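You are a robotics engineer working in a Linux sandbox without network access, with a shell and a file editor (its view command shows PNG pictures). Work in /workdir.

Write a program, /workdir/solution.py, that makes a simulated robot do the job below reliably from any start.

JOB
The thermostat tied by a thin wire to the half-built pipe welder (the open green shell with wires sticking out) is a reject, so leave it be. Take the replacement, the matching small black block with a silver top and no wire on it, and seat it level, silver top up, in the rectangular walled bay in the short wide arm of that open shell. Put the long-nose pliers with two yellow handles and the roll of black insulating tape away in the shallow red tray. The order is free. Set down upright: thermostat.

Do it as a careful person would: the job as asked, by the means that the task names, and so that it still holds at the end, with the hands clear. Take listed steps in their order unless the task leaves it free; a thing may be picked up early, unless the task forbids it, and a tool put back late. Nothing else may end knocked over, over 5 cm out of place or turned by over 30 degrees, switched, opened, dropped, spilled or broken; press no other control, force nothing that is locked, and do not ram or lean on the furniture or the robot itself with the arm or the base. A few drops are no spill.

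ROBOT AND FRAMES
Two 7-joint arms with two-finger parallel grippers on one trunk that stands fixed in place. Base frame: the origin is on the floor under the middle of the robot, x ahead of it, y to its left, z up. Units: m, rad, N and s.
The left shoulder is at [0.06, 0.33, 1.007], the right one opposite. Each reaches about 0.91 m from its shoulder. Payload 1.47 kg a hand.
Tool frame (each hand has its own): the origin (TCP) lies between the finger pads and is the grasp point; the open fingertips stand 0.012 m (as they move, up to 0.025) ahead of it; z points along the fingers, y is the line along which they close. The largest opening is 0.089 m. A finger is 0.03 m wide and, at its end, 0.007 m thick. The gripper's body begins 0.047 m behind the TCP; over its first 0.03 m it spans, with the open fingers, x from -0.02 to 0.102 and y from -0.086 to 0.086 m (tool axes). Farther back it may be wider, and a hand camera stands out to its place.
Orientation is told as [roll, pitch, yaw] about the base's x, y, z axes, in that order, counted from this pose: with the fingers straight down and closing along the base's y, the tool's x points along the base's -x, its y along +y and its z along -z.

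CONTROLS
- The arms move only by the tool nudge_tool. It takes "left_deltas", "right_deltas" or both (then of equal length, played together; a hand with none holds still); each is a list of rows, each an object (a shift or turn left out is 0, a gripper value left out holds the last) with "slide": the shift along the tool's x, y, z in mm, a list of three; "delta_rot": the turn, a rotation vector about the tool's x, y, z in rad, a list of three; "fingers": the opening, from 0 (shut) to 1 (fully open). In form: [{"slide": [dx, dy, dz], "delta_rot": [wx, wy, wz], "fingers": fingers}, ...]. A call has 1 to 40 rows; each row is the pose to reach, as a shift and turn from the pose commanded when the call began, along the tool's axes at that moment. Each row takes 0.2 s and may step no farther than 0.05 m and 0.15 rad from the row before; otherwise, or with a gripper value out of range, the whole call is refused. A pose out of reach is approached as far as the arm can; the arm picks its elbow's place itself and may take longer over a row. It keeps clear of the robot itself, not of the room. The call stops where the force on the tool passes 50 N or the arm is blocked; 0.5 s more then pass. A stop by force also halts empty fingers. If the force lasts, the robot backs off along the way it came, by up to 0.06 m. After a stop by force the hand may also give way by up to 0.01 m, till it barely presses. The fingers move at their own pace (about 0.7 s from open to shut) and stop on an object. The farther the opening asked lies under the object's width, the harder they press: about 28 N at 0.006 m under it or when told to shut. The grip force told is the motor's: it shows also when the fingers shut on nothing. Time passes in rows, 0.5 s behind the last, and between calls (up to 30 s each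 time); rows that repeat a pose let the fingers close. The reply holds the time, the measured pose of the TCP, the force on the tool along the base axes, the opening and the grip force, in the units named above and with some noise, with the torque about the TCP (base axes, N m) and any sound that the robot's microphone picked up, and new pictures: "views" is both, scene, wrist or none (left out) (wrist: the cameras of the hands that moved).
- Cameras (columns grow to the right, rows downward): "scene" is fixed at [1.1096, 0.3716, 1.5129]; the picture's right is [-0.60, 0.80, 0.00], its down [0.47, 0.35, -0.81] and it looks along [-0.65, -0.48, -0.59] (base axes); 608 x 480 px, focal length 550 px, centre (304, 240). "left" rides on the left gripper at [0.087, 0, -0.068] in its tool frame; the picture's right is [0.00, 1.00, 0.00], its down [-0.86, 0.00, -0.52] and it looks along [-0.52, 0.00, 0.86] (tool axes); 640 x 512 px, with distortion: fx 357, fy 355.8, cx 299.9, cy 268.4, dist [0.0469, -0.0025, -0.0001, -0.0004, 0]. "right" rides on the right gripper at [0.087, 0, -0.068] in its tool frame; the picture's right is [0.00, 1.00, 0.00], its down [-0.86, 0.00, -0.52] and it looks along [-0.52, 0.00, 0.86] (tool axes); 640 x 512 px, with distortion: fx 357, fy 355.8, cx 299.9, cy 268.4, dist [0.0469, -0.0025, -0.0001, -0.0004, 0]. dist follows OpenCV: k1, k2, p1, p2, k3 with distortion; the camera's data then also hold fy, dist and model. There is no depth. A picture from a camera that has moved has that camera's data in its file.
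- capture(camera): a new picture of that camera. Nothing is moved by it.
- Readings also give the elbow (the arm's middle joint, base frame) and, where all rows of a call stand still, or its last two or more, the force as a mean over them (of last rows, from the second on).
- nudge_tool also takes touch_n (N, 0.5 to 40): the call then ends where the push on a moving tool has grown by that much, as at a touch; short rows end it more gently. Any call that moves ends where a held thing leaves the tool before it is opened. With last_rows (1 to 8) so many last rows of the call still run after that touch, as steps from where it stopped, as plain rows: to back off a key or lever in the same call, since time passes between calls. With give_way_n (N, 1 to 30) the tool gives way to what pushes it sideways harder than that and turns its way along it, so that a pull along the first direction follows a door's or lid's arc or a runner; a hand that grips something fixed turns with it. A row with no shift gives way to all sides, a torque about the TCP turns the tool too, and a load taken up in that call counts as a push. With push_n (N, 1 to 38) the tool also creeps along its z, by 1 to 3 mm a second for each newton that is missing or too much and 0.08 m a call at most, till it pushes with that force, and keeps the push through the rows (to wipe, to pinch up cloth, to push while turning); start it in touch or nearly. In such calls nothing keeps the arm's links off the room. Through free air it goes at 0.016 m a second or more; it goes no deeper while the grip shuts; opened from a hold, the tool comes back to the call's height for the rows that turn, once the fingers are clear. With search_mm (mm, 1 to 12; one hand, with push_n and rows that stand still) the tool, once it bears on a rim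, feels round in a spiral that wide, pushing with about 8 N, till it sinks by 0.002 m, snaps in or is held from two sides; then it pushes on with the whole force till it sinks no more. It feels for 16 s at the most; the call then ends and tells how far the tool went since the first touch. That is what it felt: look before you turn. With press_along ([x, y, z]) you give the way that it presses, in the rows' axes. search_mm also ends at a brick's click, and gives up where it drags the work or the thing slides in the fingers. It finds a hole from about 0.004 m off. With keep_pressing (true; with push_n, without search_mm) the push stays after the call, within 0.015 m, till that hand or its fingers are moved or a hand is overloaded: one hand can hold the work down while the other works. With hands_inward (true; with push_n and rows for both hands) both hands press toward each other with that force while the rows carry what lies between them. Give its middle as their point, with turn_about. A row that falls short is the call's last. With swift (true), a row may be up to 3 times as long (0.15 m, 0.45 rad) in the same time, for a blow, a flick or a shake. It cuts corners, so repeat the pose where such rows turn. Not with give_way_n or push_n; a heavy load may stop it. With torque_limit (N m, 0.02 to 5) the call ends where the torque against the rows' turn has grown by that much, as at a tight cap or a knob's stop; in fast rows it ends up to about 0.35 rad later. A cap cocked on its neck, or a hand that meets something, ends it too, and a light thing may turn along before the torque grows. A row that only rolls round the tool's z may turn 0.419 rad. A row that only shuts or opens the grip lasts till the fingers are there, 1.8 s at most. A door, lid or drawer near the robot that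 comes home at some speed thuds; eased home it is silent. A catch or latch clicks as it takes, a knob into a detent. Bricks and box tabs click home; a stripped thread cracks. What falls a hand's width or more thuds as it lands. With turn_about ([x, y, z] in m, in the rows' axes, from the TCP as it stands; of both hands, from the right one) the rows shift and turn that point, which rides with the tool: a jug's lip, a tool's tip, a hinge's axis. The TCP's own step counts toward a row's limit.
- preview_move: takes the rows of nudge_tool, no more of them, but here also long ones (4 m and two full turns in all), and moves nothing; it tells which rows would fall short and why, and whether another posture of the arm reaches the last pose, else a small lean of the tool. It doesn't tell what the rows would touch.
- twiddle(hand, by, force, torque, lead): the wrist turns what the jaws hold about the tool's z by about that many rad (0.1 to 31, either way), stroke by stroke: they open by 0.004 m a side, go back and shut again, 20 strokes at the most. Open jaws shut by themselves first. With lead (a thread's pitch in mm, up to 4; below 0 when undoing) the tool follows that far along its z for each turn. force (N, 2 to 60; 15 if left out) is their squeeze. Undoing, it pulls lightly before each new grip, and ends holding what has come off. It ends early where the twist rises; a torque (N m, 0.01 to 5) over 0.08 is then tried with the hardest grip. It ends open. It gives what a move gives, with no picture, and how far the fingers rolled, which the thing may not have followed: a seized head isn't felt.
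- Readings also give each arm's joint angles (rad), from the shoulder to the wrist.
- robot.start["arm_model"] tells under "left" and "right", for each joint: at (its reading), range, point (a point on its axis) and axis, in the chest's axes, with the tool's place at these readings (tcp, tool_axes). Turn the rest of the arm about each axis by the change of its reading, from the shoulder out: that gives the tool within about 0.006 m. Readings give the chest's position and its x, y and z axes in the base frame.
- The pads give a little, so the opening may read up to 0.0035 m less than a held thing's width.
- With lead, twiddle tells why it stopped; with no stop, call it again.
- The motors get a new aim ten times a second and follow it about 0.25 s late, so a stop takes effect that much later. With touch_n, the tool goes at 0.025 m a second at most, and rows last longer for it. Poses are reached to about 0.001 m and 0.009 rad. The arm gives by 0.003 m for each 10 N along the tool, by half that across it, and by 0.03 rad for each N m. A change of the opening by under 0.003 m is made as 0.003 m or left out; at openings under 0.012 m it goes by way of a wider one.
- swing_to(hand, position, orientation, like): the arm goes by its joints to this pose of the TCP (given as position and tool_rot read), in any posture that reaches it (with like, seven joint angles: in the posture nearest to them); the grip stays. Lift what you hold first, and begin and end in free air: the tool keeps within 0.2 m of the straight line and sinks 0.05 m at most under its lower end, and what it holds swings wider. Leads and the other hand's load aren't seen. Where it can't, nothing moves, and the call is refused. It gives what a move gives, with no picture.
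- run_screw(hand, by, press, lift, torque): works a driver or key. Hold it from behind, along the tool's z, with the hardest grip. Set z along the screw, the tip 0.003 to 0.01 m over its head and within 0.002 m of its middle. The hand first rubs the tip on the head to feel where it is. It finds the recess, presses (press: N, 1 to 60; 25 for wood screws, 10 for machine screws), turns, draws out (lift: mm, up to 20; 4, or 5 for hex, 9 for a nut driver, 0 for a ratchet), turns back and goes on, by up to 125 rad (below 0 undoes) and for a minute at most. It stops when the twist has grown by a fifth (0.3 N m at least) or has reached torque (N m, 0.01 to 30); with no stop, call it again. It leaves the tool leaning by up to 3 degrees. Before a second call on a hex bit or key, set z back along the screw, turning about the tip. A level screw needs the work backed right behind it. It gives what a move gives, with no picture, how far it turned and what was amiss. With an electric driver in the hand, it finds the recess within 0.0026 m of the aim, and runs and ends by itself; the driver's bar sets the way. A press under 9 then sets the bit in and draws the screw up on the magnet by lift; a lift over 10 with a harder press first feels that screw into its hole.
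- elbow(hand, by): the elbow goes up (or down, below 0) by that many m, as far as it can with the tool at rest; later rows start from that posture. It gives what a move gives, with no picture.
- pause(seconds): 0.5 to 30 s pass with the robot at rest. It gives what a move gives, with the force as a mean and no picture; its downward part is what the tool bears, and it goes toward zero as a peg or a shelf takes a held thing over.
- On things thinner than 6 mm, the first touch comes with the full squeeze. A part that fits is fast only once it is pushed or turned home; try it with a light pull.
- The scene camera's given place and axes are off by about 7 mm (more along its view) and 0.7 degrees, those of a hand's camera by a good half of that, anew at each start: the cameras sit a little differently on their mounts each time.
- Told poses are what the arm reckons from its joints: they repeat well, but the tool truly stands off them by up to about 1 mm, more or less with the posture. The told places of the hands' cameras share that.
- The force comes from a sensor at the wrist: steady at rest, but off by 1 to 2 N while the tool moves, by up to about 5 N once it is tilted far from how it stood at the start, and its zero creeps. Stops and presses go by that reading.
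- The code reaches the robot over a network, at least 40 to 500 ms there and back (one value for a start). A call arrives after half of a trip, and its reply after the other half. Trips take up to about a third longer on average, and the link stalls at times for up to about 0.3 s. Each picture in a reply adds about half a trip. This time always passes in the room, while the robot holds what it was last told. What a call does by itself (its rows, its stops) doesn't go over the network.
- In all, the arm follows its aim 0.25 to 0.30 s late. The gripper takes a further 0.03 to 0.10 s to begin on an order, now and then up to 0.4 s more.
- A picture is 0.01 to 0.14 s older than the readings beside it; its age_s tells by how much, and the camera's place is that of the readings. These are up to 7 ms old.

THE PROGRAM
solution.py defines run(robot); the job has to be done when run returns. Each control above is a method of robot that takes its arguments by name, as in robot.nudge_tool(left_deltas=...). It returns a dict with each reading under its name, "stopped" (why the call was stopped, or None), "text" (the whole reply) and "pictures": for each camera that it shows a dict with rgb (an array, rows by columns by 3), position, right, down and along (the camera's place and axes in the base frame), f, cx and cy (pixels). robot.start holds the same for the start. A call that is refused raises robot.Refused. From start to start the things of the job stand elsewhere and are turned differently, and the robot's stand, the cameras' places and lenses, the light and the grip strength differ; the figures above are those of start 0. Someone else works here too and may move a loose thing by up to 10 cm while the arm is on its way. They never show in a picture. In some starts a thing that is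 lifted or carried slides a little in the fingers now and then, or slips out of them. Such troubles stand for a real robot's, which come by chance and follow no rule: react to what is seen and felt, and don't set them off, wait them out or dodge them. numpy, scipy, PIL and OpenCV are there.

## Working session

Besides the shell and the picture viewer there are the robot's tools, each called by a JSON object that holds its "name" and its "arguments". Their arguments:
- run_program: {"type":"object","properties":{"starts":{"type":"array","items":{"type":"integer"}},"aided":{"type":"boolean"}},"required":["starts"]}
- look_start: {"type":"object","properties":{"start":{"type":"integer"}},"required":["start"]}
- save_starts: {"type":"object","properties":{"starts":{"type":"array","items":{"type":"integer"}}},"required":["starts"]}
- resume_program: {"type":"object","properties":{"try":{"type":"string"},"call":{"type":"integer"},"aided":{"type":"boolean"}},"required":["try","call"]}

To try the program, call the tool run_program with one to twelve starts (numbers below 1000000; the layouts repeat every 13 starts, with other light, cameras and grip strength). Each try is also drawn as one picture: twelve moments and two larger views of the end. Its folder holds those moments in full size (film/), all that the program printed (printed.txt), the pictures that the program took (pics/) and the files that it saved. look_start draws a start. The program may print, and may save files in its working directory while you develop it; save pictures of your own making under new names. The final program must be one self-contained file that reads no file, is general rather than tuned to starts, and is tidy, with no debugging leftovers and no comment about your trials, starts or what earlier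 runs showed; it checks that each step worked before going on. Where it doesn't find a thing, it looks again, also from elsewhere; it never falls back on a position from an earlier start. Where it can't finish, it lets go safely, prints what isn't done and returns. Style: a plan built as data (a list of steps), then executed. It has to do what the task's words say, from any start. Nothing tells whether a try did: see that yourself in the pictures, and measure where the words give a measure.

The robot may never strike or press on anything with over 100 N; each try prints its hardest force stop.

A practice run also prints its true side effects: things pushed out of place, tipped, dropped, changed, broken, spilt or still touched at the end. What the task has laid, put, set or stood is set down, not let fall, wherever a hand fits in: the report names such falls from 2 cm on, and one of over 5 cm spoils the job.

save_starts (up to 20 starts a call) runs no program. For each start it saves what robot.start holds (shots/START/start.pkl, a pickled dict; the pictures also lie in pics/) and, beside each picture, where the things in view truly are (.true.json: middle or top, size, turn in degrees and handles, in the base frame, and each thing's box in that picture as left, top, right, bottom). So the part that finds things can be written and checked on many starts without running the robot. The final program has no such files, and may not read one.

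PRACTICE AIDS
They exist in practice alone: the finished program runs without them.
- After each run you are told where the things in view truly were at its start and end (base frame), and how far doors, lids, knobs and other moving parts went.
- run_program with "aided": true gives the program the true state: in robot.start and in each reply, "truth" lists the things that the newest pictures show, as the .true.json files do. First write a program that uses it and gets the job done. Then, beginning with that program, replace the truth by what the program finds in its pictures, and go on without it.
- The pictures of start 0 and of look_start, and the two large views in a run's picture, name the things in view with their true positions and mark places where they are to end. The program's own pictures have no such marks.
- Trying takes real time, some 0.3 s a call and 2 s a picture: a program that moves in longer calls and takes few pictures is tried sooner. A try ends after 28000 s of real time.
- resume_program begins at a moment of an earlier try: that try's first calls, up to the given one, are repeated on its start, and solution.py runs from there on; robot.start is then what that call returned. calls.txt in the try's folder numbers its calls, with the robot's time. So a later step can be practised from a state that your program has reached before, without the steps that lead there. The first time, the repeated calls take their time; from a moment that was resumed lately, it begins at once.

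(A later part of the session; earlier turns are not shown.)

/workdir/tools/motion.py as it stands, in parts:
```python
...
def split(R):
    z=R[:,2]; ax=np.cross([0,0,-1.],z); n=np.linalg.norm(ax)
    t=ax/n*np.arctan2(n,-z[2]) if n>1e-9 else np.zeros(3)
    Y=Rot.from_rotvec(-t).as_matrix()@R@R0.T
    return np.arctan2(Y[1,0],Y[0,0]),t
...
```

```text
truly, at the end (base frame, m): spare thermostat middle [0.531, 0.227, 0.817], turned -77.0 degrees; thermostat bay of the half-built welder top [0.532, 0.229, 0.802], turned -73.0 degrees; long-nose pliers middle [0.721, -0.172, 0.809], turned -36.0 degrees; thermostat tray middle [0.721, -0.17, 0.815], turned -91.0 degrees; insulating tape middle [0.683, -0.187, 0.813], turned -128.0 degrees; rubber band middle [0.536, 0.521, 0.814]; bubble wrap middle [0.544, 0.497, 0.813], its own corners [[0.548, 0.451, 0.819], [0.512, 0.519, 0.822], [0.505, 0.514, 0.808], [0.542, 0.451, 0.808]], 39% lying open; wrapped heating plate middle [0.545, 0.504, 0.811], turned 118.0 degrees; bubble wrap middle [0.538, 0.322, 0.82], its own corners [[0.542, 0.369, 0.817], [0.562, 0.295, 0.827], [0.58, 0.283, 0.826], [0.55, 0.365, 0.809]], 44% lying open; steel stand foot middle [0.572, 0.423, 0.809], turned -63.0 degrees; taped sheet of dot stickers middle [0.487, 0.41, 0.768], its own corners [[0.477, 0.43, 0.748], [0.477, 0.39, 0.748], [0.498, 0.39, 0.788], [0.498, 0.43, 0.788]], 53% lying open; rubber band middle [0.541, 0.295, 0.822]; wide sleeve middle [0.593, 0.394, 0.801], turned -33.0 degrees; flat heat sink middle [0.6, 0.535, 0.808], turned 45.0 degrees; flat heat sink middle [0.618, 0.458, 0.808], turned 36.0 degrees; half-built pipe welder middle [0.539, 0.222, 0.82], turned -73.0 degrees
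truly, parts that move: long-nose pliers moving arm turns from 0 (shut) to -14 (open) degrees: 0 at the start, -14 to 0 on the way, 0 at the end
put the insulating tape in the red tray: the right arm stopped in row 7 (right hand): the held thing left the tool; the commanded pose is now the measured one; looking again
put the insulating tape in the red tray: the right arm stopped in row 4 (right hand): the held thing left the tool; the commanded pose is now the measured one; looking again
put the long-nose pliers in the red tray: the right arm stopped in row 7 (right hand): the held thing left the tool; the commanded pose is now the measured one; looking again
put the long-nose pliers in the red tray: the pair of pliers is sliding out of the fingers; looking again
done: seat the spare thermostat in the shell's bay
done: put the insulating tape in the red tray
done: put the long-nose pliers in the red tray

start 424: the program ran to its end; ended at 659 s after 186 calls; force stops 0; side effects: none; picture: runs/043_start424/film.png
truly, at the start (base frame, m): spare thermostat middle [0.578, -0.063, 0.815], turned 166.0 degrees; thermostat bay of the half-built welder top [0.582, 0.179, 0.802], turned -73.0 degrees; long-nose pliers middle [0.642, -0.128, 0.805], turned -178.0 degrees; thermostat tray middle [0.779, -0.251, 0.819], turned -79.0 degrees; insulating tape middle [0.62, -0.349, 0.81], turned 102.0 degrees; long-nose pliers moving arm middle [0.615, -0.15, 0.805], turned to 0.0 degrees (shut 0.0, open -14.0); cord brown core middle [0.611, 0.157, 0.822]; short red lamp lead middle [0.614, 0.197, 0.826]; half-built pipe welder middle [0.589, 0.172, 0.82], turned -73.0 degrees; short lead sleeve middle [0.619, 0.205, 0.829], turned -23.0 degrees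; rubber band middle [0.591, 0.245, 0.822]; bubble wrap middle [0.588, 0.272, 0.82], its own corners [[0.592, 0.319, 0.817], [0.612, 0.245, 0.827], [0.63, 0.233, 0.826], [0.6, 0.315, 0.809]], 44% lying open; long red lamp lead middle [0.652, 0.166, 0.825]; cord blue core middle [0.659, 0.147, 0.823]; splice sleeve middle [0.668, 0.163, 0.827], turned -23.0 degrees; taped sheet of dot stickers middle [0.532, 0.255, 0.754], its own corners [[0.518, 0.29, 0.72], [0.518, 0.22, 0.72], [0.548, 0.22, 0.788], [0.548, 0.29, 0.788]], 46% lying open
truly, at the end (base frame, m): spare thermostat middle [0.581, 0.181, 0.817], turned 103.0 degrees; thermostat bay of the half-built welder top [0.582, 0.179, 0.802], turned -73.0 degrees; long-nose pliers middle [0.761, -0.258, 0.809], turned 166.0 degrees; thermostat tray middle [0.757, -0.254, 0.816], turned -75.0 degrees; insulating tape middle [0.781, -0.224, 0.814], turned 61.0 degrees; bubble wrap middle [0.594, 0.446, 0.813], its own corners [[0.598, 0.401, 0.819], [0.562, 0.469, 0.822], [0.555, 0.464, 0.808], [0.592, 0.401, 0.808]], 39% lying open; wrapped heating plate middle [0.595, 0.454, 0.811], turned 118.0 degrees; taped sheet of dot stickers middle [0.537, 0.36, 0.768], its own corners [[0.527, 0.38, 0.748], [0.527, 0.34, 0.748], [0.548, 0.34, 0.788], [0.548, 0.38, 0.788]], 53% lying open; steel stand foot middle [0.622, 0.373, 0.809], turned -63.0 degrees; bubble wrap middle [0.588, 0.272, 0.82], its own corners [[0.592, 0.319, 0.817], [0.612, 0.245, 0.827], [0.63, 0.233, 0.826], [0.6, 0.315, 0.809]], 44% lying open; rubber band middle [0.591, 0.245, 0.822]; flat heat sink middle [0.668, 0.408, 0.808], turned 36.0 degrees; wide sleeve middle [0.643, 0.344, 0.801], turned -33.0 degrees; smoothing paddle middle [0.666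, 0.424, 0.82], turned 44.0 degrees; solder wire middle [0.694, 0.375, 0.82]; bossed heat sink middle [0.683, 0.374, 0.809], turned 45.0 degrees
truly, parts that move: long-nose pliers moving arm turns from 0 (shut) to -14 (open) degrees: 0 at the start, -14 to 0 on the way, 0 at the end
seat the spare thermostat in the shell's bay: the thermostat is no longer where it was; looking again
put the insulating tape in the red tray: the tray is no longer where it was; looking again
put the insulating tape in the red tray: the tape has slid too far in the fingers; looking again
put the insulating tape in the red tray: the tray is no longer where it was; looking again
put the insulating tape in the red tray: the fingers did not close on the tape; looking again
put the long-nose pliers in the red tray: the right arm stopped in row 5 (right hand): the held thing left the tool; the commanded pose is now the measured one; looking again
done: seat the spare thermostat in the shell's bay
done: put the insulating tape in the red tray
done: put the long-nose pliers in the red tray

start 426: the program ran to its end; ended at 436 s after 152 calls; force stops 0; side effects: none; picture: runs/043_start426/film.png
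truly, at the start (base frame, m): spare thermostat middle [0.657, 0.002, 0.815], turned -28.0 degrees; thermostat bay of the half-built welder top [0.632, 0.229, 0.802], turned -73.0 degrees; long-nose pliers middle [0.746, -0.066, 0.805], turned 174.0 degrees; thermostat tray middle [0.849, -0.18, 0.819], turned 104.0 degrees; insulating tape middle [0.63, -0.216, 0.809], turned 73.0 degrees; cord brown core middle [0.661, 0.207, 0.822]; short red lamp lead middle [0.665, 0.247, 0.826]; half-built pipe welder middle [0.639, 0.222, 0.82], turned -73.0 degrees
truly, at the end (base frame, m): spare thermostat middle [0.631, 0.227, 0.817], turned -76.0 degrees; thermostat bay of the half-built welder top [0.632, 0.229, 0.802], turned -73.0 degrees; long-nose pliers middle [0.854, -0.189, 0.81], turned 168.0 degrees; thermostat tray middle [0.849, -0.18, 0.816], turned 104.0 degrees; insulating tape middle [0.889, -0.16, 0.814], turned 71.0 degrees; bubble wrap middle [0.644, 0.496, 0.813], its own corners [[0.648, 0.451, 0.819], [0.612, 0.519, 0.822], [0.605, 0.514, 0.808], [0.642, 0.451, 0.808]], 39% lying open; taped sheet of dot stickers middle [0.587, 0.41, 0.768], its own corners [[0.577, 0.43, 0.748], [0.577, 0.39, 0.748], [0.598, 0.39, 0.788], [0.598, 0.43, 0.788]], 53% lying open; wrapped heating plate middle [0.645, 0.504, 0.811], turned 118.0 degrees; bubble wrap middle [0.638, 0.322, 0.82], its own corners [[0.642, 0.369, 0.817], [0.662, 0.295, 0.827], [0.68, 0.283, 0.826], [0.65, 0.365, 0.809]], 44% lying open; rubber band middle [0.641, 0.295, 0.822]; steel stand foot middle [0.672, 0.423, 0.809], turned -63.0 degrees; taped sheet of dot stickers middle [0.582, 0.305, 0.754], its own corners [[0.568, 0.34, 0.72], [0.568, 0.27, 0.72], [0.598, 0.27, 0.788],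 [0.598, 0.34, 0.788]], 46% lying open; half-built pipe welder middle [0.639, 0.222, 0.82], turned -73.0 degrees; wide sleeve middle [0.693, 0.394, 0.801], turned -33.0 degrees; flat heat sink middle [0.7, 0.535, 0.808], turned 45.0 degrees; short lead sleeve middle [0.669, 0.255, 0.829], turned -23.0 degrees
truly, parts that move: long-nose pliers moving arm turns from 0 (shut) to -14 (open) degrees: 0 at the start, -14 to 0 on the way, 0 at the end
put the insulating tape in the red tray: the tape has slid too far in the fingers; looking again
put the insulating tape in the red tray: the tape has slid too far in the fingers; looking again
put the long-nose pliers in the red tray: the pair of pliers is sliding out of the fingers; looking again
put the long-nose pliers in the red tray: the pair of pliers is sliding out of the fingers; looking again
put the long-nose pliers in the red tray: the pair of pliers is sliding out of the fingers; looking again
done: seat the spare thermostat in the shell's bay
done: put the insulating tape in the red tray
done: put the long-nose pliers in the red tray

start 427: the program ran to its end; ended at 289 s after 106 calls; force stops 0; side effects: none; picture: runs/043_start427/film.png
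truly, at the start (base frame, m): spare thermostat middle [0.637, 0.009, 0.815], turned -112.0 degrees; thermostat bay of the half-built welder top [0.632, 0.229, 0.802], turned -73.0 degrees; long-nose pliers middle [0.738, -0.078, 0.805], turned -176.0 degrees; thermostat tray middle [0.819, -0.167, 0.817], turned -90.0 degrees; insulating tape middle [0.912, -0.503, 0.811], turned 15.0 degrees; rubber band middle [0.636, 0.521, 0.814]; wrapped heating plate middle [0.645, 0.504, 0.811], turned 118.0 degrees; bubble wrap middle [0.644, 0.496, 0.813], its own corners [[0.648, 0.451, 0.819], [0.612, 0.519, 0.822], [0.605, 0.514, 0.808], [0.642, 0.451, 0.808]], 39% lying open; taped sheet of dot stickers middle [0.587, 0.41, 0.768], its own corners [[0.577, 0.43, 0.748], [0.577, 0.39, 0.748], [0.598, 0.39, 0.788], [0.598, 0.43, 0.788]], 53% lying open; bare heating plate middle [0.665, 0.65, 0.809], turned -4.0 degrees; bare heating plate middle [0.665, 0.702, 0.809], turned 3.0 degrees; flat heat sink middle [0.7, 0.535, 0.808], turned 45.0 degrees; steel stand foot middle [0.672, 0.423, 0.809], turned -63.0 degrees; bubble wrap middle [0.638, 0.322, 0.82], its own corners [[0.642, 0.369, 0.817], [0.662, 0.295, 0.827], [0.68, 0.283, 0.826], [0.65, 0.365, 0.809]], 44% lying open; flat heat sink middle [0.73, 0.581, 0.808], turned 45.0 degrees; flat heat sink middle [0.718, 0.458, 0.808], turned 36.0 degrees
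truly, at the end (base frame, m): spare thermostat middle [0.632, 0.227, 0.817], turned -76.0 degrees; thermostat bay of the half-built welder top [0.632, 0.229, 0.802], turned -73.0 degrees; long-nose pliers middle [0.814, -0.154, 0.809], turned -148.0 degrees; thermostat tray middle [0.819, -0.168, 0.815], turned -89.0 degrees; insulating tape middle [0.865, -0.184, 0.813], turned 1.0 degrees; rubber band middle [0.636, 0.521, 0.814]; bubble wrap middle [0.644, 0.496, 0.813], its own corners [[0.648, 0.451, 0.819], [0.612, 0.519, 0.822], [0.605, 0.514, 0.808], [0.642, 0.451, 0.808]], 39% lying open; taped sheet of dot stickers middle [0.587, 0.41, 0.768], its own corners [[0.577, 0.43, 0.748], [0.577, 0.39, 0.748], [0.598, 0.39, 0.788], [0.598, 0.43, 0.788]], 53% lying open; wrapped heating plate middle [0.645, 0.504, 0.811], turned 118.0 degrees; bubble wrap middle [0.638, 0.322, 0.82], its own corners [[0.642, 0.369, 0.817], [0.662, 0.295, 0.827], [0.68, 0.283, 0.826], [0.65, 0.365, 0.809]], 44% lying open; rubber band middle [0.641, 0.295, 0.822]; steel stand foot middle [0.672, 0.423, 0.809], turned -63.0 degrees; taped sheet of dot stickers middle [0.582, 0.305, 0.754], its own corners [[0.568, 0.34, 0.72], [0.568, 0.27, 0.72], [0.598, 0.27, 0.788], [0.598, 0.34, 0.788]], 46% lying open; half-built pipe welder middle [0.639, 0.222, 0.82], turned -73.0 degrees; flat heat sink middle [0.7, 0.535, 0.808], turned 45.0 degrees; short lead sleeve middle [0.669, 0.255, 0.829], turned -23.0 degrees
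truly, parts that move: long-nose pliers moving arm turns from 0 (shut) to -14 (open) degrees: 0 at the start, -14 to 0 on the way, 0 at the end; finished welder dial turns from 0 (shut) to 240 (open) degrees: 0 at the start, 0 to 0 on the way, 0 at the end; wire stripping pliers moving arm turns from 0 (shut) to -9 (open) degrees: 0 at the start, 0 to 0 on the way, 0 at the end
put the long-nose pliers in the red tray: the pair of pliers is sliding out of the fingers; looking again
put the long-nose pliers in the red tray: the pair of pliers is sliding out of the fingers; looking again
done: seat the spare thermostat in the shell's bay
done: put the insulating tape in the red tray
done: put the long-nose pliers in the red tray

start 428: the program ran to its end; ended at 290 s after 97 calls; force stops 0; side effects: none; picture: runs/043_start428/film.png
truly, at the start (base frame, m): spare thermostat middle [0.627, -0.084, 0.815], turned 163.0 degrees; thermostat bay of the half-built welder top [0.632, 0.229, 0.802], turned -73.0 degrees; long-nose pliers middle [0.684, -0.035, 0.805], turned -176.0 degrees; thermostat tray middle [0.835, -0.197, 0.821], turned 20.0 degrees; insulating tape middle [0.651, -0.21, 0.809], turned 38.0 degrees; cord brown core middle [0.667, 0.21, 0.823]; short red lamp lead middle [0.664, 0.248, 0.826]; half-built pipe welder middle [0.639, 0.222, 0.82], turned -73.0 degrees; short lead sleeve middle [0.669, 0.255, 0.829], turned -23.0 degrees; rubber band middle [0.641, 0.295, 0.822]; long-nose pliers moving arm middle [0.658, -0.058, 0.805], turned to 0.0 degrees (shut 0.0, open -14.0); bubble wrap middle [0.638, 0.322, 0.82], its own corners [[0.642, 0.369, 0.817], [0.662, 0.295, 0.827], [0.68, 0.283, 0.826], [0.65,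 0.365, 0.809]], 44% lying open; long red lamp lead middle [0.704, 0.224, 0.826]
truly, at the end (base frame, m): spare thermostat middle [0.631, 0.23, 0.817], turned 103.0 degrees; thermostat bay of the half-built welder top [0.632, 0.229, 0.802], turned -73.0 degrees; long-nose pliers middle [0.84, -0.184, 0.81], turned 145.0 degrees; thermostat tray middle [0.835, -0.195, 0.816], turned 20.0 degrees; insulating tape middle [0.828, -0.239, 0.822], turned -7.0 degrees; bubble wrap middle [0.644, 0.497, 0.813], its own corners [[0.648, 0.451, 0.819], [0.612, 0.519, 0.822], [0.605, 0.514, 0.808], [0.642, 0.451, 0.808]], 39% lying open; taped sheet of dot stickers middle [0.587, 0.411, 0.768], its own corners [[0.577, 0.431, 0.748], [0.577, 0.391, 0.748], [0.598, 0.391, 0.788], [0.598, 0.431, 0.788]], 53% lying open; wrapped heating plate middle [0.645, 0.504, 0.811], turned 118.0 degrees; bubble wrap middle [0.638, 0.322, 0.82], its own corners [[0.642, 0.369, 0.817], [0.662, 0.295, 0.827], [0.68, 0.283, 0.826], [0.65, 0.365, 0.809]], 44% lying open; rubber band middle [0.641, 0.295, 0.822]; steel stand foot middle [0.672, 0.423, 0.809], turned -63.0 degrees; taped sheet of dot stickers middle [0.582, 0.305, 0.754], its own corners [[0.568, 0.34, 0.72], [0.568, 0.27, 0.72], [0.598, 0.27, 0.788], [0.598, 0.34, 0.788]], 46% lying open; half-built pipe welder middle [0.639, 0.222, 0.82], turned -73.0 degrees; wide sleeve middle [0.693, 0.394, 0.801], turned -33.0 degrees; flat heat sink middle [0.7, 0.536, 0.808], turned 45.0 degrees; short lead sleeve middle [0.669, 0.255, 0.829], turned -23.0 degrees
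truly, parts that move: long-nose pliers moving arm turns from 0 (shut) to -14 (open) degrees: 0 at the start, -14 to 0 on the way, 0 at the end; finished welder dial turns from 0 (shut) to 240 (open) degrees: 0 at the start, 0 to 0 on the way, 0 at the end
done: seat the spare thermostat in the shell's bay
done: put the insulating tape in the red tray
done: put the long-nose pliers in the red tray

start 429: the program ran to its end; ended at 309 s after 110 calls; force stops 0; side effects: none; picture: runs/043_start429/film.png
truly, at the start (base frame, m): spare thermostat middle [0.547, -0.009, 0.815], turned 158.0 degrees; thermostat bay of the half-built welder top [0.532, 0.179, 0.802], turned -73.0 degrees; long-nose pliers middle [0.569, -0.096, 0.805], turned -162.0 degrees; thermostat tray middle [0.74, -0.25, 0.822], turned -75.0 degrees; insulating tape middle [0.558, -0.48, 0.809], turned -174.0 degrees; cord brown core middle [0.561, 0.157, 0.822]; black lamp link middle [0.555, 0.181, 0.813]; short red lamp lead middle [0.564, 0.197, 0.826]; short lead sleeve middle [0.569, 0.205, 0.829], turned -23.0 degrees; long-nose pliers moving arm middle [0.549, -0.125, 0.805], turned to 0.0 degrees (shut 0.0, open -14.0); half-built pipe welder middle [0.539, 0.172, 0.82], turned -73.0 degrees; long red lamp lead middle [0.602, 0.166, 0.825]; cord blue core middle [0.609, 0.148, 0.822]; cord grommet middle [0.616, 0.056, 0.808], turned -76.0 degrees; rubber band middle [0.541, 0.245, 0.822]; splice sleeve middle [0.618, 0.163, 0.826], turned -23.0 degrees
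truly, at the end (base frame, m): spare thermostat middle [0.531, 0.179, 0.817], turned 103.0 degrees; thermostat bay of the half-built welder top [0.532, 0.179, 0.802], turned -73.0 degrees; long-nose pliers middle [0.732, -0.231, 0.811], turned -137.0 degrees; thermostat tray middle [0.742, -0.254, 0.817], turned -76.0 degrees; insulating tape middle [0.784, -0.259, 0.816], turned 151.0 degrees; bubble wrap middle [0.544, 0.447, 0.813], its own corners [[0.548, 0.401, 0.819], [0.512, 0.469, 0.822], [0.505, 0.464, 0.808], [0.542, 0.401, 0.808]], 39% lying open; wrapped heating plate middle [0.545, 0.454, 0.811], turned 118.0 degrees; steel stand foot middle [0.572, 0.373, 0.809], turned -63.0 degrees; taped sheet of dot stickers middle [0.487, 0.36, 0.768], its own corners [[0.477, 0.38, 0.748], [0.477, 0.34, 0.748], [0.498, 0.34, 0.788], [0.498, 0.38, 0.788]], 53% lying open; flat heat sink middle [0.6, 0.485, 0.808], turned 45.0 degrees; bubble wrap middle [0.538, 0.272, 0.82], its own corners [[0.542, 0.319, 0.817], [0.562, 0.245, 0.827], [0.58, 0.233, 0.826], [0.55, 0.315, 0.809]], 44% lying open; flat heat sink middle [0.618, 0.408, 0.808], turned 36.0 degrees; bare heating plate middle [0.565, 0.6, 0.809], turned -4.0 degrees; smoothing paddle middle [0.616, 0.424, 0.82], turned 44.0 degrees; wide sleeve middle [0.593, 0.344, 0.801], turned -33.0 degrees; rubber band middle [0.541, 0.245, 0.822]
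truly, parts that move: long-nose pliers moving arm turns from 0 (shut) to -14 (open) degrees: 0 at the start, -14 to 0 on the way, 0 at the end
done: seat the spare thermostat in the shell's bay
done: put the insulating tape in the red tray
done: put the long-nose pliers in the red tray

start 431: the program ran to its end; ended at 249 s after 74 calls; force stops 0; side effects: none; picture: runs/043_start431/film.png
truly, at the start (base frame, m): spare thermostat middle [0.532, 0.051, 0.815], turned -93.0 degrees; thermostat bay of the half-built welder top [0.532, 0.229, 0.802], turned -73.0 degrees; long-nose pliers middle [0.621, -0.081, 0.805], turned 179.0 degrees; thermostat tray middle [0.724, -0.217, 0.817], turned -22.0 degrees; insulating tape middle [0.569, -0.4, 0.809], turned -118.0 degrees; cord brown core middle [0.561, 0.207, 0.822]; black lamp link middle [0.555, 0.231, 0.813]; short red lamp lead middle [0.565, 0.247, 0.826]; long-nose pliers moving arm middle [0.593, -0.102, 0.805], turned to 0.0 degrees (shut 0.0, open -14.0); short lead sleeve middle [0.569, 0.255, 0.829], turned -23.0 degrees; half-built pipe welder middle [0.539, 0.222, 0.82], turned -73.0 degrees; rubber band middle [0.541, 0.295, 0.822]; long red lamp lead middle [0.602, 0.216, 0.825]; cord blue core middle [0.609, 0.197, 0.823]; bubble wrap middle [0.538, 0.322, 0.82], its own corners [[0.542, 0.369, 0.817], [0.562, 0.295, 0.827], [0.58, 0.283, 0.826], [0.55, 0.365, 0.809]], 44% lying open; splice sleeve middle [0.618, 0.213, 0.827], turned -23.0 degrees
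truly, at the end (base frame, m): spare thermostat middle [0.532, 0.227, 0.817], turned -76.0 degrees; thermostat bay of the half-built welder top [0.532, 0.229, 0.802], turned -73.0 degrees; long-nose pliers middle [0.729, -0.213, 0.813], turned -139.0 degrees; thermostat tray middle [0.727, -0.215, 0.816], turned -22.0 degrees; insulating tape middle [0.723, -0.175, 0.814], turned -94.0 degrees; bubble wrap middle [0.538, 0.322, 0.82], its own corners [[0.542, 0.369, 0.817], [0.562, 0.295, 0.827], [0.58, 0.283, 0.826], [0.55, 0.365, 0.809]], 44% lying open; steel stand foot middle [0.572, 0.423, 0.809], turned -63.0 degrees; taped sheet of dot stickers middle [0.487, 0.41, 0.768], its own corners [[0.477, 0.43, 0.748], [0.477, 0.39, 0.748], [0.498, 0.39, 0.788], [0.498, 0.43, 0.788]], 53% lying open; rubber band middle [0.541, 0.295, 0.822]; wide sleeve middle [0.593, 0.394, 0.801], turned -33.0 degrees; half-built pipe welder middle [0.539, 0.222, 0.82], turned -73.0 degrees; solder wire middle [0.644, 0.425, 0.82]; short lead sleeve middle [0.569, 0.255, 0.829], turned -23.0 degrees; short red lamp lead middle [0.565, 0.247, 0.826]; meter mode key middle [0.674, 0.362, 0.858], slid to -0.0 (shut 0.0, open 0.002); taped sheet of dot stickers middle [0.482, 0.305, 0.754], its own corners [[0.468, 0.34, 0.72], [0.468, 0.27, 0.72], [0.498, 0.27, 0.788], [0.498, 0.34, 0.788]], 46% lying open
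truly, parts that move: long-nose pliers moving arm turns from 0 (shut) to -14 (open) degrees: 0 at the start, -14 to 0 on the way, -0.2 at the end; finished welder dial turns from 0 (shut) to 240 (open) degrees: 0 at the start, 0 to 0 on the way, 0 at the end; meter mode key slides from 0 (shut) to 2 (open) mm: -0 at the start, -0 to -0 on the way, -0 at the end
done: seat the spare thermostat in the shell's bay
done: put the insulating tape in the red tray
done: put the long-nose pliers in the red tray

start 435: the program ran to its end; ended at 223 s after 72 calls; force stops 0; side effects: none; picture: runs/043_start435/film.png
truly, at the start (base frame, m): spare thermostat middle [0.521, 0.041, 0.815], turned 55.0 degrees; thermostat bay of the half-built welder top [0.532, 0.229, 0.802], turned -73.0 degrees; long-nose pliers middle [0.592, -0.078, 0.805], turned -178.0 degrees; thermostat tray middle [0.763, -0.188, 0.819], turned 2.0 degrees; insulating tape middle [0.541, -0.158, 0.809], turned 4.0 degrees; cord brown core middle [0.561, 0.207, 0.822]; black lamp link middle [0.555, 0.231, 0.813]; short red lamp lead middle [0.564, 0.248, 0.826]; short lead sleeve middle [0.569, 0.255, 0.829], turned -23.0 degrees; half-built pipe welder middle [0.539, 0.222, 0.82], turned -73.0 degrees; long red lamp lead middle [0.602, 0.216, 0.825]; cord blue core middle [0.609, 0.197, 0.823]; rubber band middle [0.541, 0.295, 0.822]; splice sleeve middle [0.618, 0.213, 0.827], turned -23.0 degrees; cord grommet middle [0.616, 0.106, 0.808], turned -76.0 degrees; bubble wrap middle [0.538, 0.322, 0.82], its own corners [[0.542, 0.369, 0.817], [0.562, 0.295, 0.827], [0.58, 0.283, 0.826], [0.55, 0.365, 0.809]], 44% lying open
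truly, at the end (base frame, m): spare thermostat middle [0.532, 0.228, 0.817], turned -77.0 degrees; thermostat bay of the half-built welder top [0.532, 0.229, 0.802], turned -73.0 degrees; long-nose pliers middle [0.757, -0.183, 0.811], turned -121.0 degrees; thermostat tray middle [0.762, -0.188, 0.815], turned 2.0 degrees; insulating tape middle [0.741, -0.149, 0.813], turned -69.0 degrees; bubble wrap middle [0.544, 0.497, 0.813], its own corners [[0.548, 0.451, 0.819], [0.512, 0.519, 0.822], [0.505, 0.514, 0.808], [0.542, 0.451, 0.808]], 39% lying open; wrapped heating plate middle [0.545, 0.504, 0.811], turned 118.0 degrees; bubble wrap middle [0.538, 0.322, 0.82], its own corners [[0.542, 0.369, 0.817], [0.562, 0.295, 0.827], [0.58, 0.283, 0.826], [0.55, 0.365, 0.809]], 44% lying open; steel stand foot middle [0.572, 0.423, 0.809], turned -63.0 degrees; taped sheet of dot stickers middle [0.487, 0.411, 0.768], its own corners [[0.477, 0.431, 0.748], [0.477, 0.391, 0.748], [0.498, 0.391, 0.788], [0.498, 0.431, 0.788]], 53% lying open; rubber band middle [0.541, 0.295, 0.822]; flat heat sink middle [0.6, 0.536, 0.808], turned 45.0 degrees; flat heat sink middle [0.618, 0.458, 0.808], turned 36.0 degrees; half-built pipe welder middle [0.539, 0.222, 0.82], turned -73.0 degrees; smoothing paddle middle [0.616, 0.474, 0.82], turned 44.0 degrees; solder wire middle [0.644, 0.425, 0.82]
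truly, parts that move: long-nose pliers moving arm turns from 0 (shut) to -14 (open) degrees: 0 at the start, -14 to 0 on the way, 0 at the end
done: seat the spare thermostat in the shell's bay
done: put the insulating tape in the red tray
done: put the long-nose pliers in the red tray

start 436: the program ran to its end; ended at 266 s after 89 calls; force stops 0; side effects: none; picture: runs/043_start436/film.png
truly, at the start (base frame, m): spare thermostat middle [0.633, -0.05, 0.815], turned 75.0 degrees; thermostat bay of the half-built welder top [0.582, 0.179, 0.802], turned -73.0 degrees; long-nose pliers middle [0.731, -0.138, 0.805], turned -4.0 degrees; thermostat tray middle [0.768, -0.224, 0.817], turned -92.0 degrees; insulating tape middle [0.602, -0.255, 0.809], turned -144.0 degrees; cord brown core middle [0.611, 0.157, 0.822]; short red lamp lead middle [0.614, 0.197, 0.826]; half-built pipe welder middle [0.589, 0.172, 0.82], turned -73.0 degrees; rubber band middle [0.591, 0.245, 0.822]; short lead sleeve middle [0.619, 0.205, 0.829], turned -23.0 degrees; black lamp link middle [0.605, 0.181, 0.813]; bubble wrap middle [0.588, 0.272, 0.82], its own corners [[0.592, 0.319, 0.817], [0.612, 0.245, 0.827], [0.63, 0.233, 0.826], [0.6, 0.315, 0.809]], 44% lying open; long red lamp lead middle [0.652, 0.166, 0.825]; cord blue core middle [0.659, 0.147, 0.823]; thermostat capillary middle [0.653, 0.213, 0.823]; splice sleeve middle [0.668, 0.163, 0.827], turned -23.0 degrees
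truly, at the end (base frame, m): spare thermostat middle [0.581, 0.18, 0.817], turned 102.0 degrees; thermostat bay of the half-built welder top [0.582, 0.179, 0.802], turned -73.0 degrees; long-nose pliers middle [0.773, -0.239, 0.809], turned 30.0 degrees; thermostat tray middle [0.767, -0.223, 0.815], turned -91.0 degrees; insulating tape middle [0.733, -0.197, 0.813], turned 139.0 degrees; bubble wrap middle [0.594, 0.446, 0.813], its own corners [[0.598, 0.401, 0.819], [0.562, 0.469, 0.822], [0.555, 0.464, 0.808], [0.592, 0.401, 0.808]], 39% lying open; wrapped heating plate middle [0.595, 0.454, 0.811], turned 118.0 degrees; taped sheet of dot stickers middle [0.537, 0.36, 0.768], its own corners [[0.527, 0.38, 0.748], [0.527, 0.34, 0.748], [0.548, 0.34, 0.788], [0.548, 0.38, 0.788]], 53% lying open; steel stand foot middle [0.622, 0.373, 0.809], turned -63.0 degrees; bubble wrap middle [0.588, 0.272, 0.82], its own corners [[0.592, 0.319, 0.817], [0.612, 0.245, 0.827], [0.63, 0.233, 0.826], [0.6, 0.315, 0.809]], 44% lying open; rubber band middle [0.591, 0.245, 0.822]; flat heat sink middle [0.668, 0.408, 0.808], turned 36.0 degrees; wide sleeve middle [0.643, 0.344, 0.801], turned -33.0 degrees; smoothing paddle middle [0.666, 0.424, 0.82], turned 44.0 degrees; solder wire middle [0.694, 0.375, 0.82]; bossed heat sink middle [0.683, 0.374, 0.809], turned 45.0 degrees
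truly, parts that move: long-nose pliers moving arm turns from 0 (shut) to -14 (open) degrees: 0 at the start, -14 to 0 on the way, 0 at the end
done: seat the spare thermostat in the shell's bay
done: put the insulating tape in the red tray
done: put the long-nose pliers in the red tray
```

View /workdir/runs/043_start419/film.png

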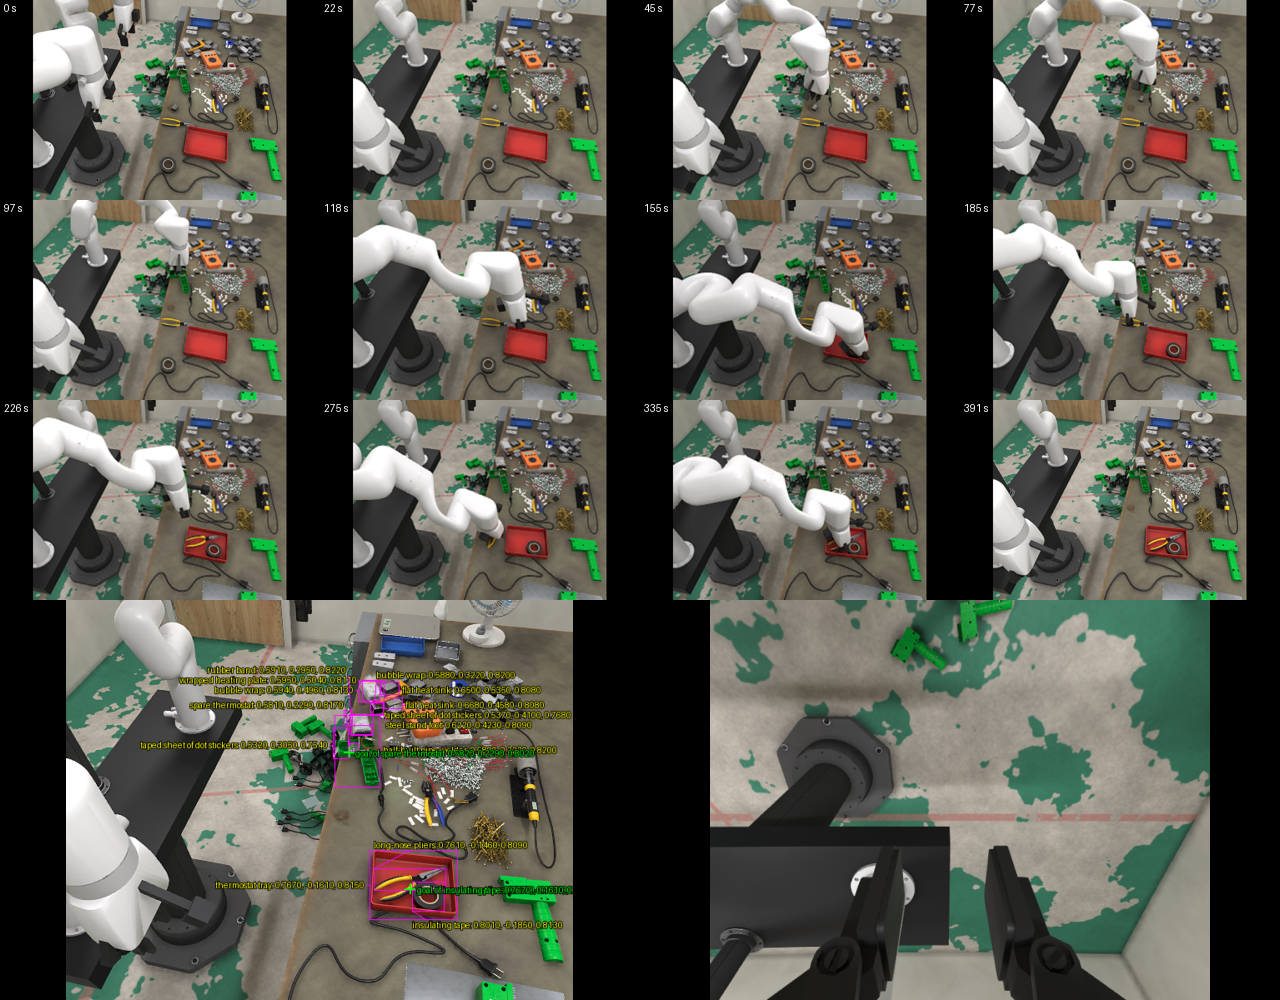

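View /workdir/runs/043_start424/film.png

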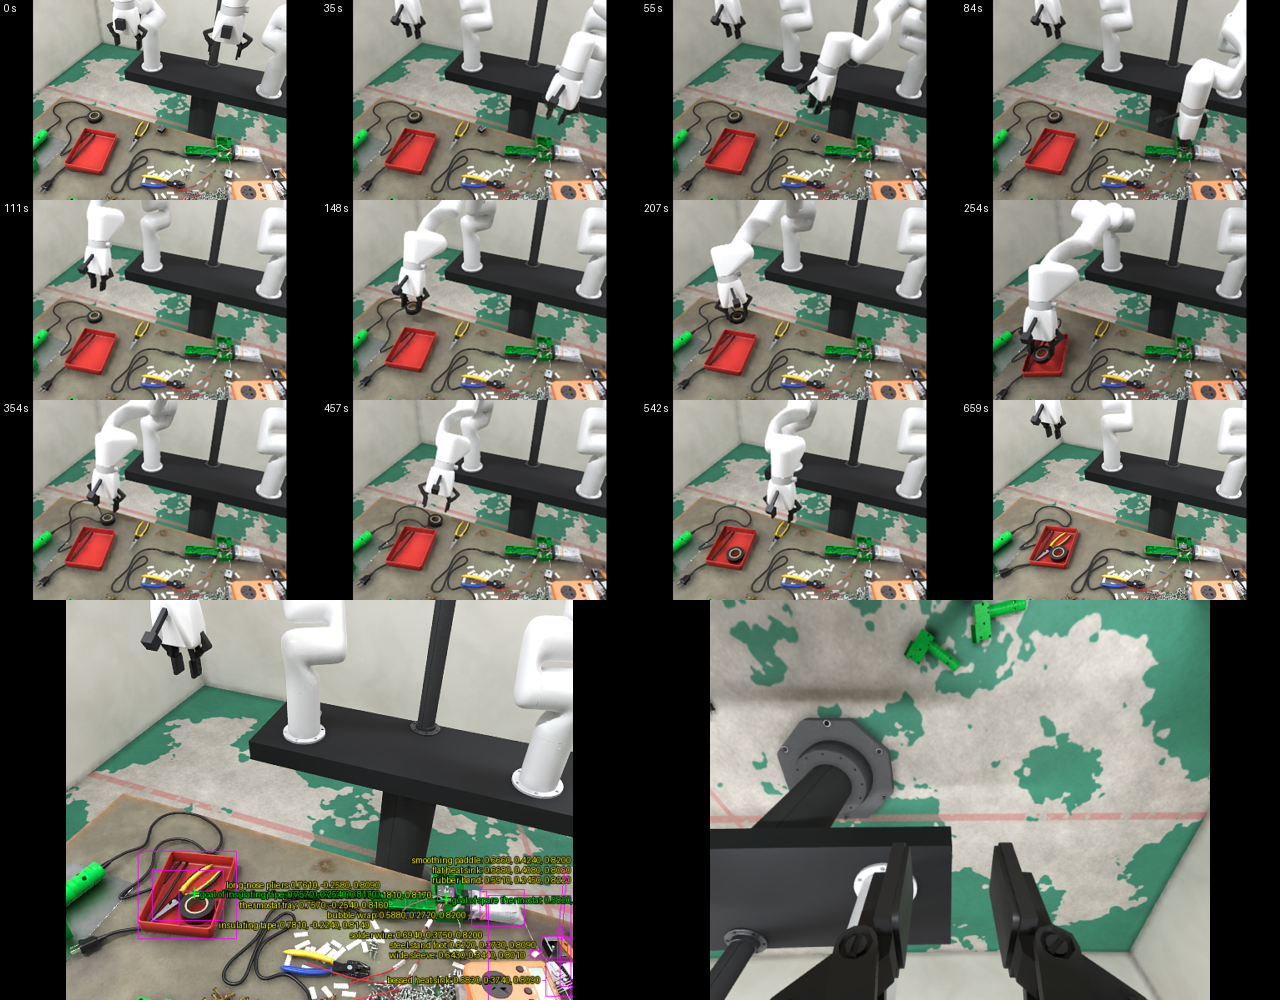

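```bash
cd /workdir; ls runs/043_start419/pics | tr '\n' ' ' | sed 's/[0-9a-z_]*\.json //g'; echo; sed -n 55,126p runs/043_start419/calls.txt | cut -c1-150
```

```text
000_left.png 000_right.png 000_scene.png 003_right.png 007_left.png 008_left.png 010_left.png 012_left.png 019_left.png 020_left.png 022_left.png 023_left.png 024_left.png 029_left.png 031_left.png 040_left.png 042_left.png 043_left.png 046_right.png 048_right.png 049_right.png 054_right.png 056_right.png 061_right.png 063_right.png 066_right.png 067_right.png 068_right.png 069_right.png 071_right.png 072_right.png 079_right.png 080_right.png 083_right.png 084_right.png 085_right.png 086_right.png 091_right.png 092_right.png 093_right.png 094_right.png 096_right.png 101_right.png 102_right.png 103_right.png 104_right.png 105_right.png 110_right.png 117_right.png 118_right.png 119_right.png 120_right.png 127_right.png 128_right.png 133_right.png 135_right.png 137_right.png 140_right.png 142_right.png 143_right.png 144_right.png 146_left.png 148_left.png 149_left.png 151_right.png 152_right.png 153_right.png 155_right.png 156_right.png 157_right.png 
55 189.2 s nudge_tool
56 190.2 s nudge_tool
57 192.2 s nudge_tool
58 194.5 s nudge_tool
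59 197.3 s nudge_tool
60 198.7 s nudge_tool
61 200.3 s nudge_tool
62 202.3 s nudge_tool
63 204.1 s nudge_tool
64 214.5 s nudge_tool
65 215.9 s nudge_tool
66 218.0 s nudge_tool
67 219.2 s nudge_tool
68 221.0 s nudge_tool
69 222.8 s nudge_tool
70 224.6 s nudge_tool
71 226.4 s nudge_tool
72 235.5 s nudge_tool
73 236.9 s nudge_tool
74 239.1 s nudge_tool
75 240.4 s nudge_tool
76 242.1 s nudge_tool
77 243.9 s nudge_tool
78 245.9 s nudge_tool
79 247.8 s nudge_tool
80 258.9 s nudge_tool
81 260.3 s nudge_tool
82 262.5 s nudge_tool
83 264.0 s nudge_tool
84 266.1 s nudge_tool
85 269.4 s nudge_tool
86 272.1 s nudge_tool
87 275.2 s nudge_tool
88 276.4 s nudge_tool
89 278.0 s nudge_tool
90 280.9 s nudge_tool
91 283.6 s nudge_tool
92 285.5 s nudge_tool
93 299.0 s nudge_tool
94 300.5 s nudge_tool
95 302.7 s nudge_tool
96 304.6 s nudge_tool
97 305.7 s nudge_tool
98 307.7 s nudge_tool
99 310.1 s nudge_tool
100 313.4 s nudge_tool
101 316.0 s nudge_tool
102 318.5 s nudge_tool
103 319.7 s nudge_tool
104 320.0 s capture
105 324.9 s pause
106 325.2 s capture
107 330.1 s pause
108 330.4 s capture
109 335.4 s pause
110 335.7 s capture
111 337.5 s nudge_tool
112 339.1 s nudge_tool
113 341.4 s nudge_tool
114 343.3 s nudge_tool
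115 351.9 s nudge_tool
116 354.8 s nudge_tool
117 359.9 s nudge_tool
118 361.8 s nudge_tool
119 367.3 s nudge_tool
120 370.5 s nudge_tool
121 372.9 s nudge_tool
122 374.6 s nudge_tool
123 379.9 s nudge_tool
124 382.0 s nudge_tool
125 383.8 s nudge_tool
126 390.4 s nudge_tool
```

```bash
cd /workdir; python - <<'E'
import cv2,numpy as np
ns=['072','079','080','083','085','086','091','093','096','101','103','105','110','117','119','120']
ims=[]
for n in ns:
    im=cv2.imread(f'runs/043_start419/pics/{n}_right.png'); im=cv2.resize(im,None,fx=.55,fy=.55,interpolation=cv2.INTER_AREA)
    cv2.putText(im,n,(5,20),0,.7,(0,255,255),2); ims.append(im)
cv2.imwrite('view/a.png',np.vstack([np.hstack(ims[i:i+4]) for i in range(0,16,4)]))
E
```

```text
(no output)
```

View /workdir/view/a.png

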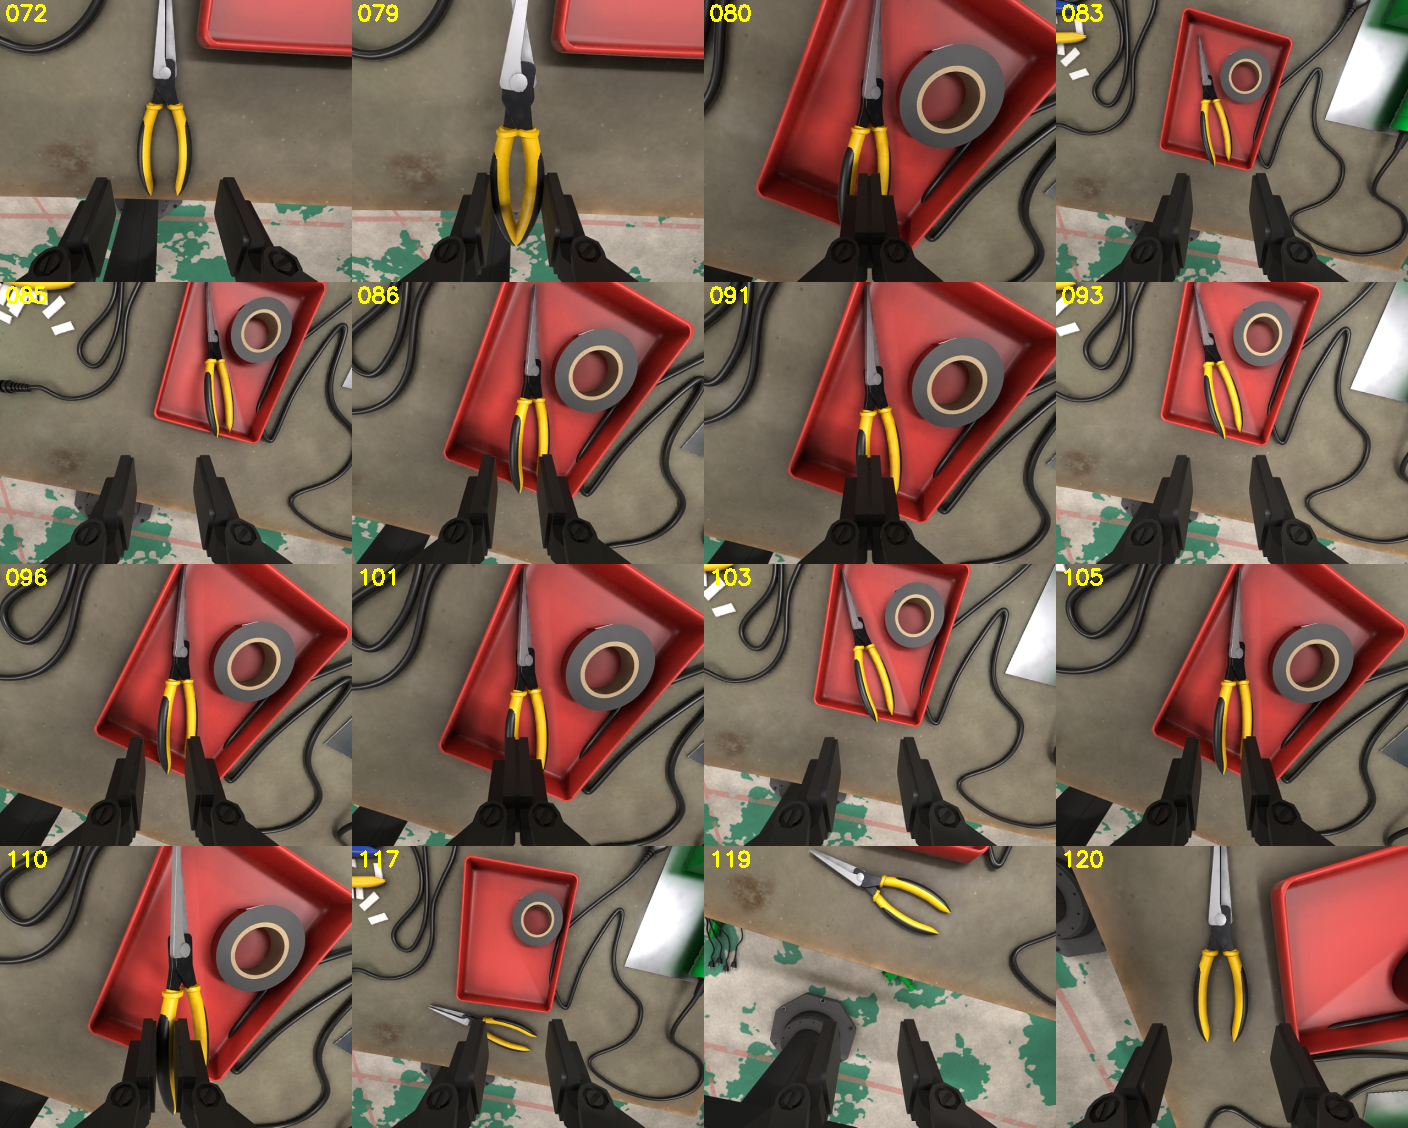

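```bash
cd /workdir; cat > tools/ends.py <<'E'
import cv2,numpy as np,glob,sys,os
tiles=[]
for d in sorted(glob.glob(f'runs/{sys.argv[1]}_*')):
    l=sorted(glob.glob(d+'/pics/*_left.png'))[-2]; 
    l=sorted(glob.glob(d+'/pics/*_left.png'))[-1]; r=sorted(glob.glob(d+'/pics/*_right.png'))[-1]
    a=cv2.imread(l)[90:390,170:430]; b=cv2.resize(cv2.imread(r)[0:400,80:560],(300,250),interpolation=cv2.INTER_AREA)
    a=cv2.resize(a,(217,250),interpolation=cv2.INTER_AREA)
    t=np.hstack([a,b]); cv2.putText(t,d.split('start')[1],(3,18),0,.6,(0,255,255),2); tiles.append(t)
while len(tiles)%3: tiles.append(np.zeros_like(tiles[0]))
cv2.imwrite('view/a.png',np.vstack([np.hstack(tiles[i:i+3]) for i in range(0,len(tiles),3)]))
E
python tools/ends.py 043
```

```text
(no output)
```

View /workdir/view/a.png

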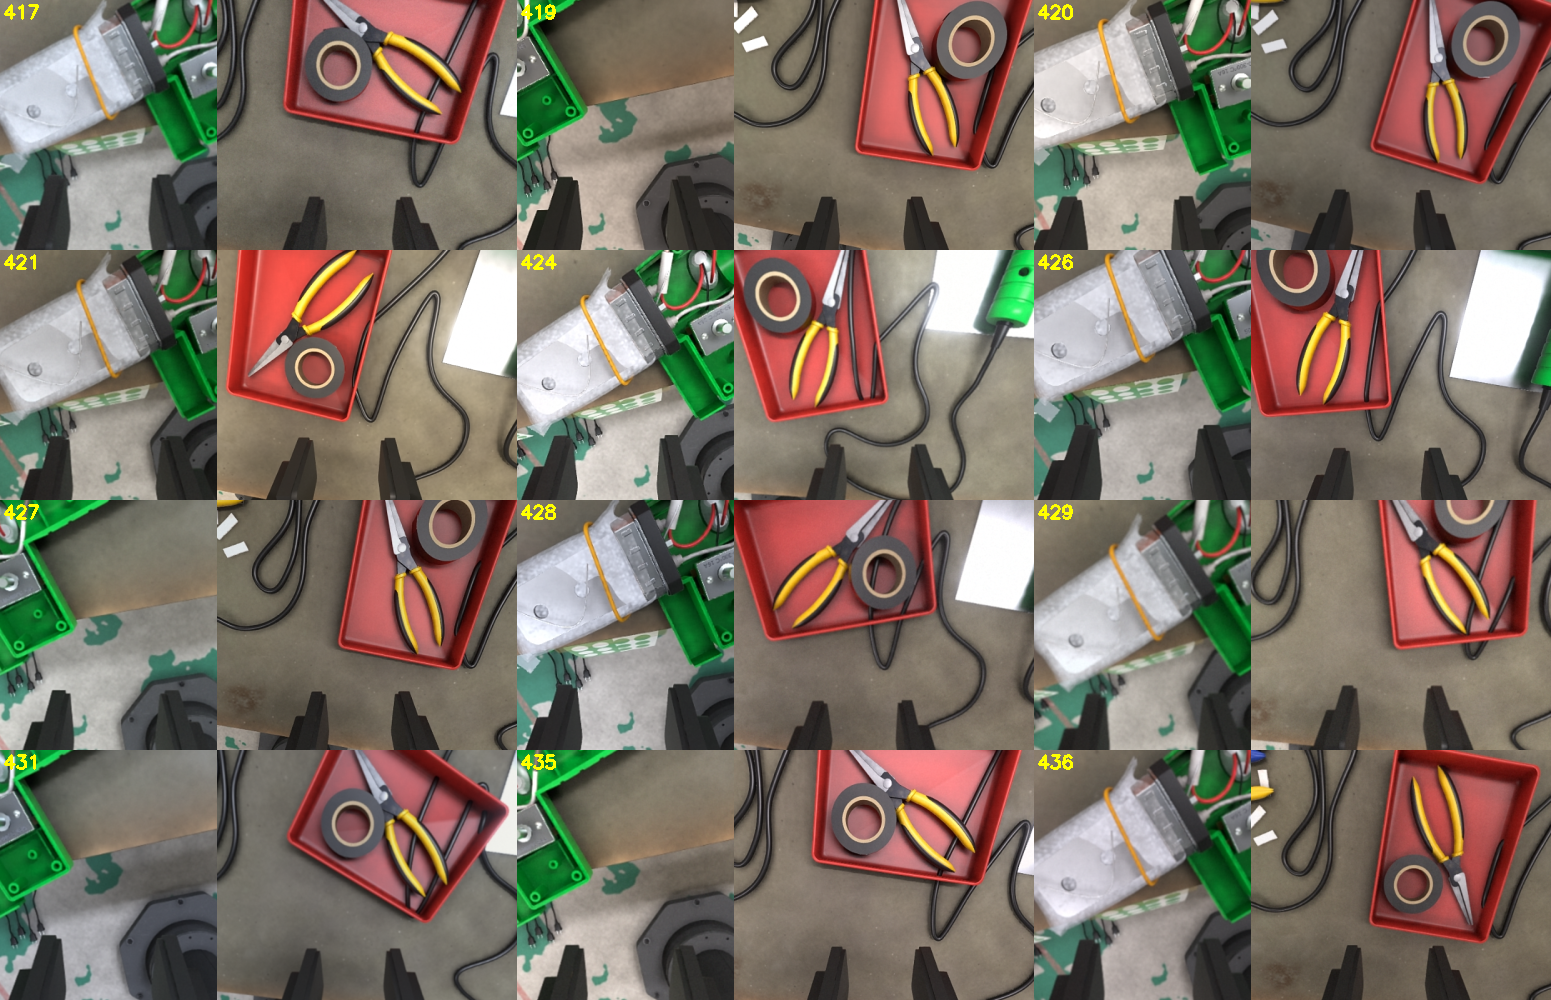

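```bash
cd /workdir; cat > tools/bays.py <<'E'
import cv2,numpy as np,glob,sys
tiles=[]
for d in sorted(glob.glob(f'runs/{sys.argv[1]}_*')):
    a=cv2.imread(sorted(glob.glob(d+'/pics/*_left.png'))[-2])[90:270,200:400]
    a=cv2.resize(a,None,fx=1.25,fy=1.25,interpolation=cv2.INTER_CUBIC); cv2.putText(a,d.split('start')[1],(3,18),0,.6,(0,255,255),2); tiles.append(a)
while len(tiles)%6: tiles.append(np.zeros_like(tiles[0]))
cv2.imwrite('view/a.png',np.vstack([np.hstack(tiles[i:i+6]) for i in range(0,len(tiles),6)]))
E
python tools/bays.py 043
```

```text
(no output)
```

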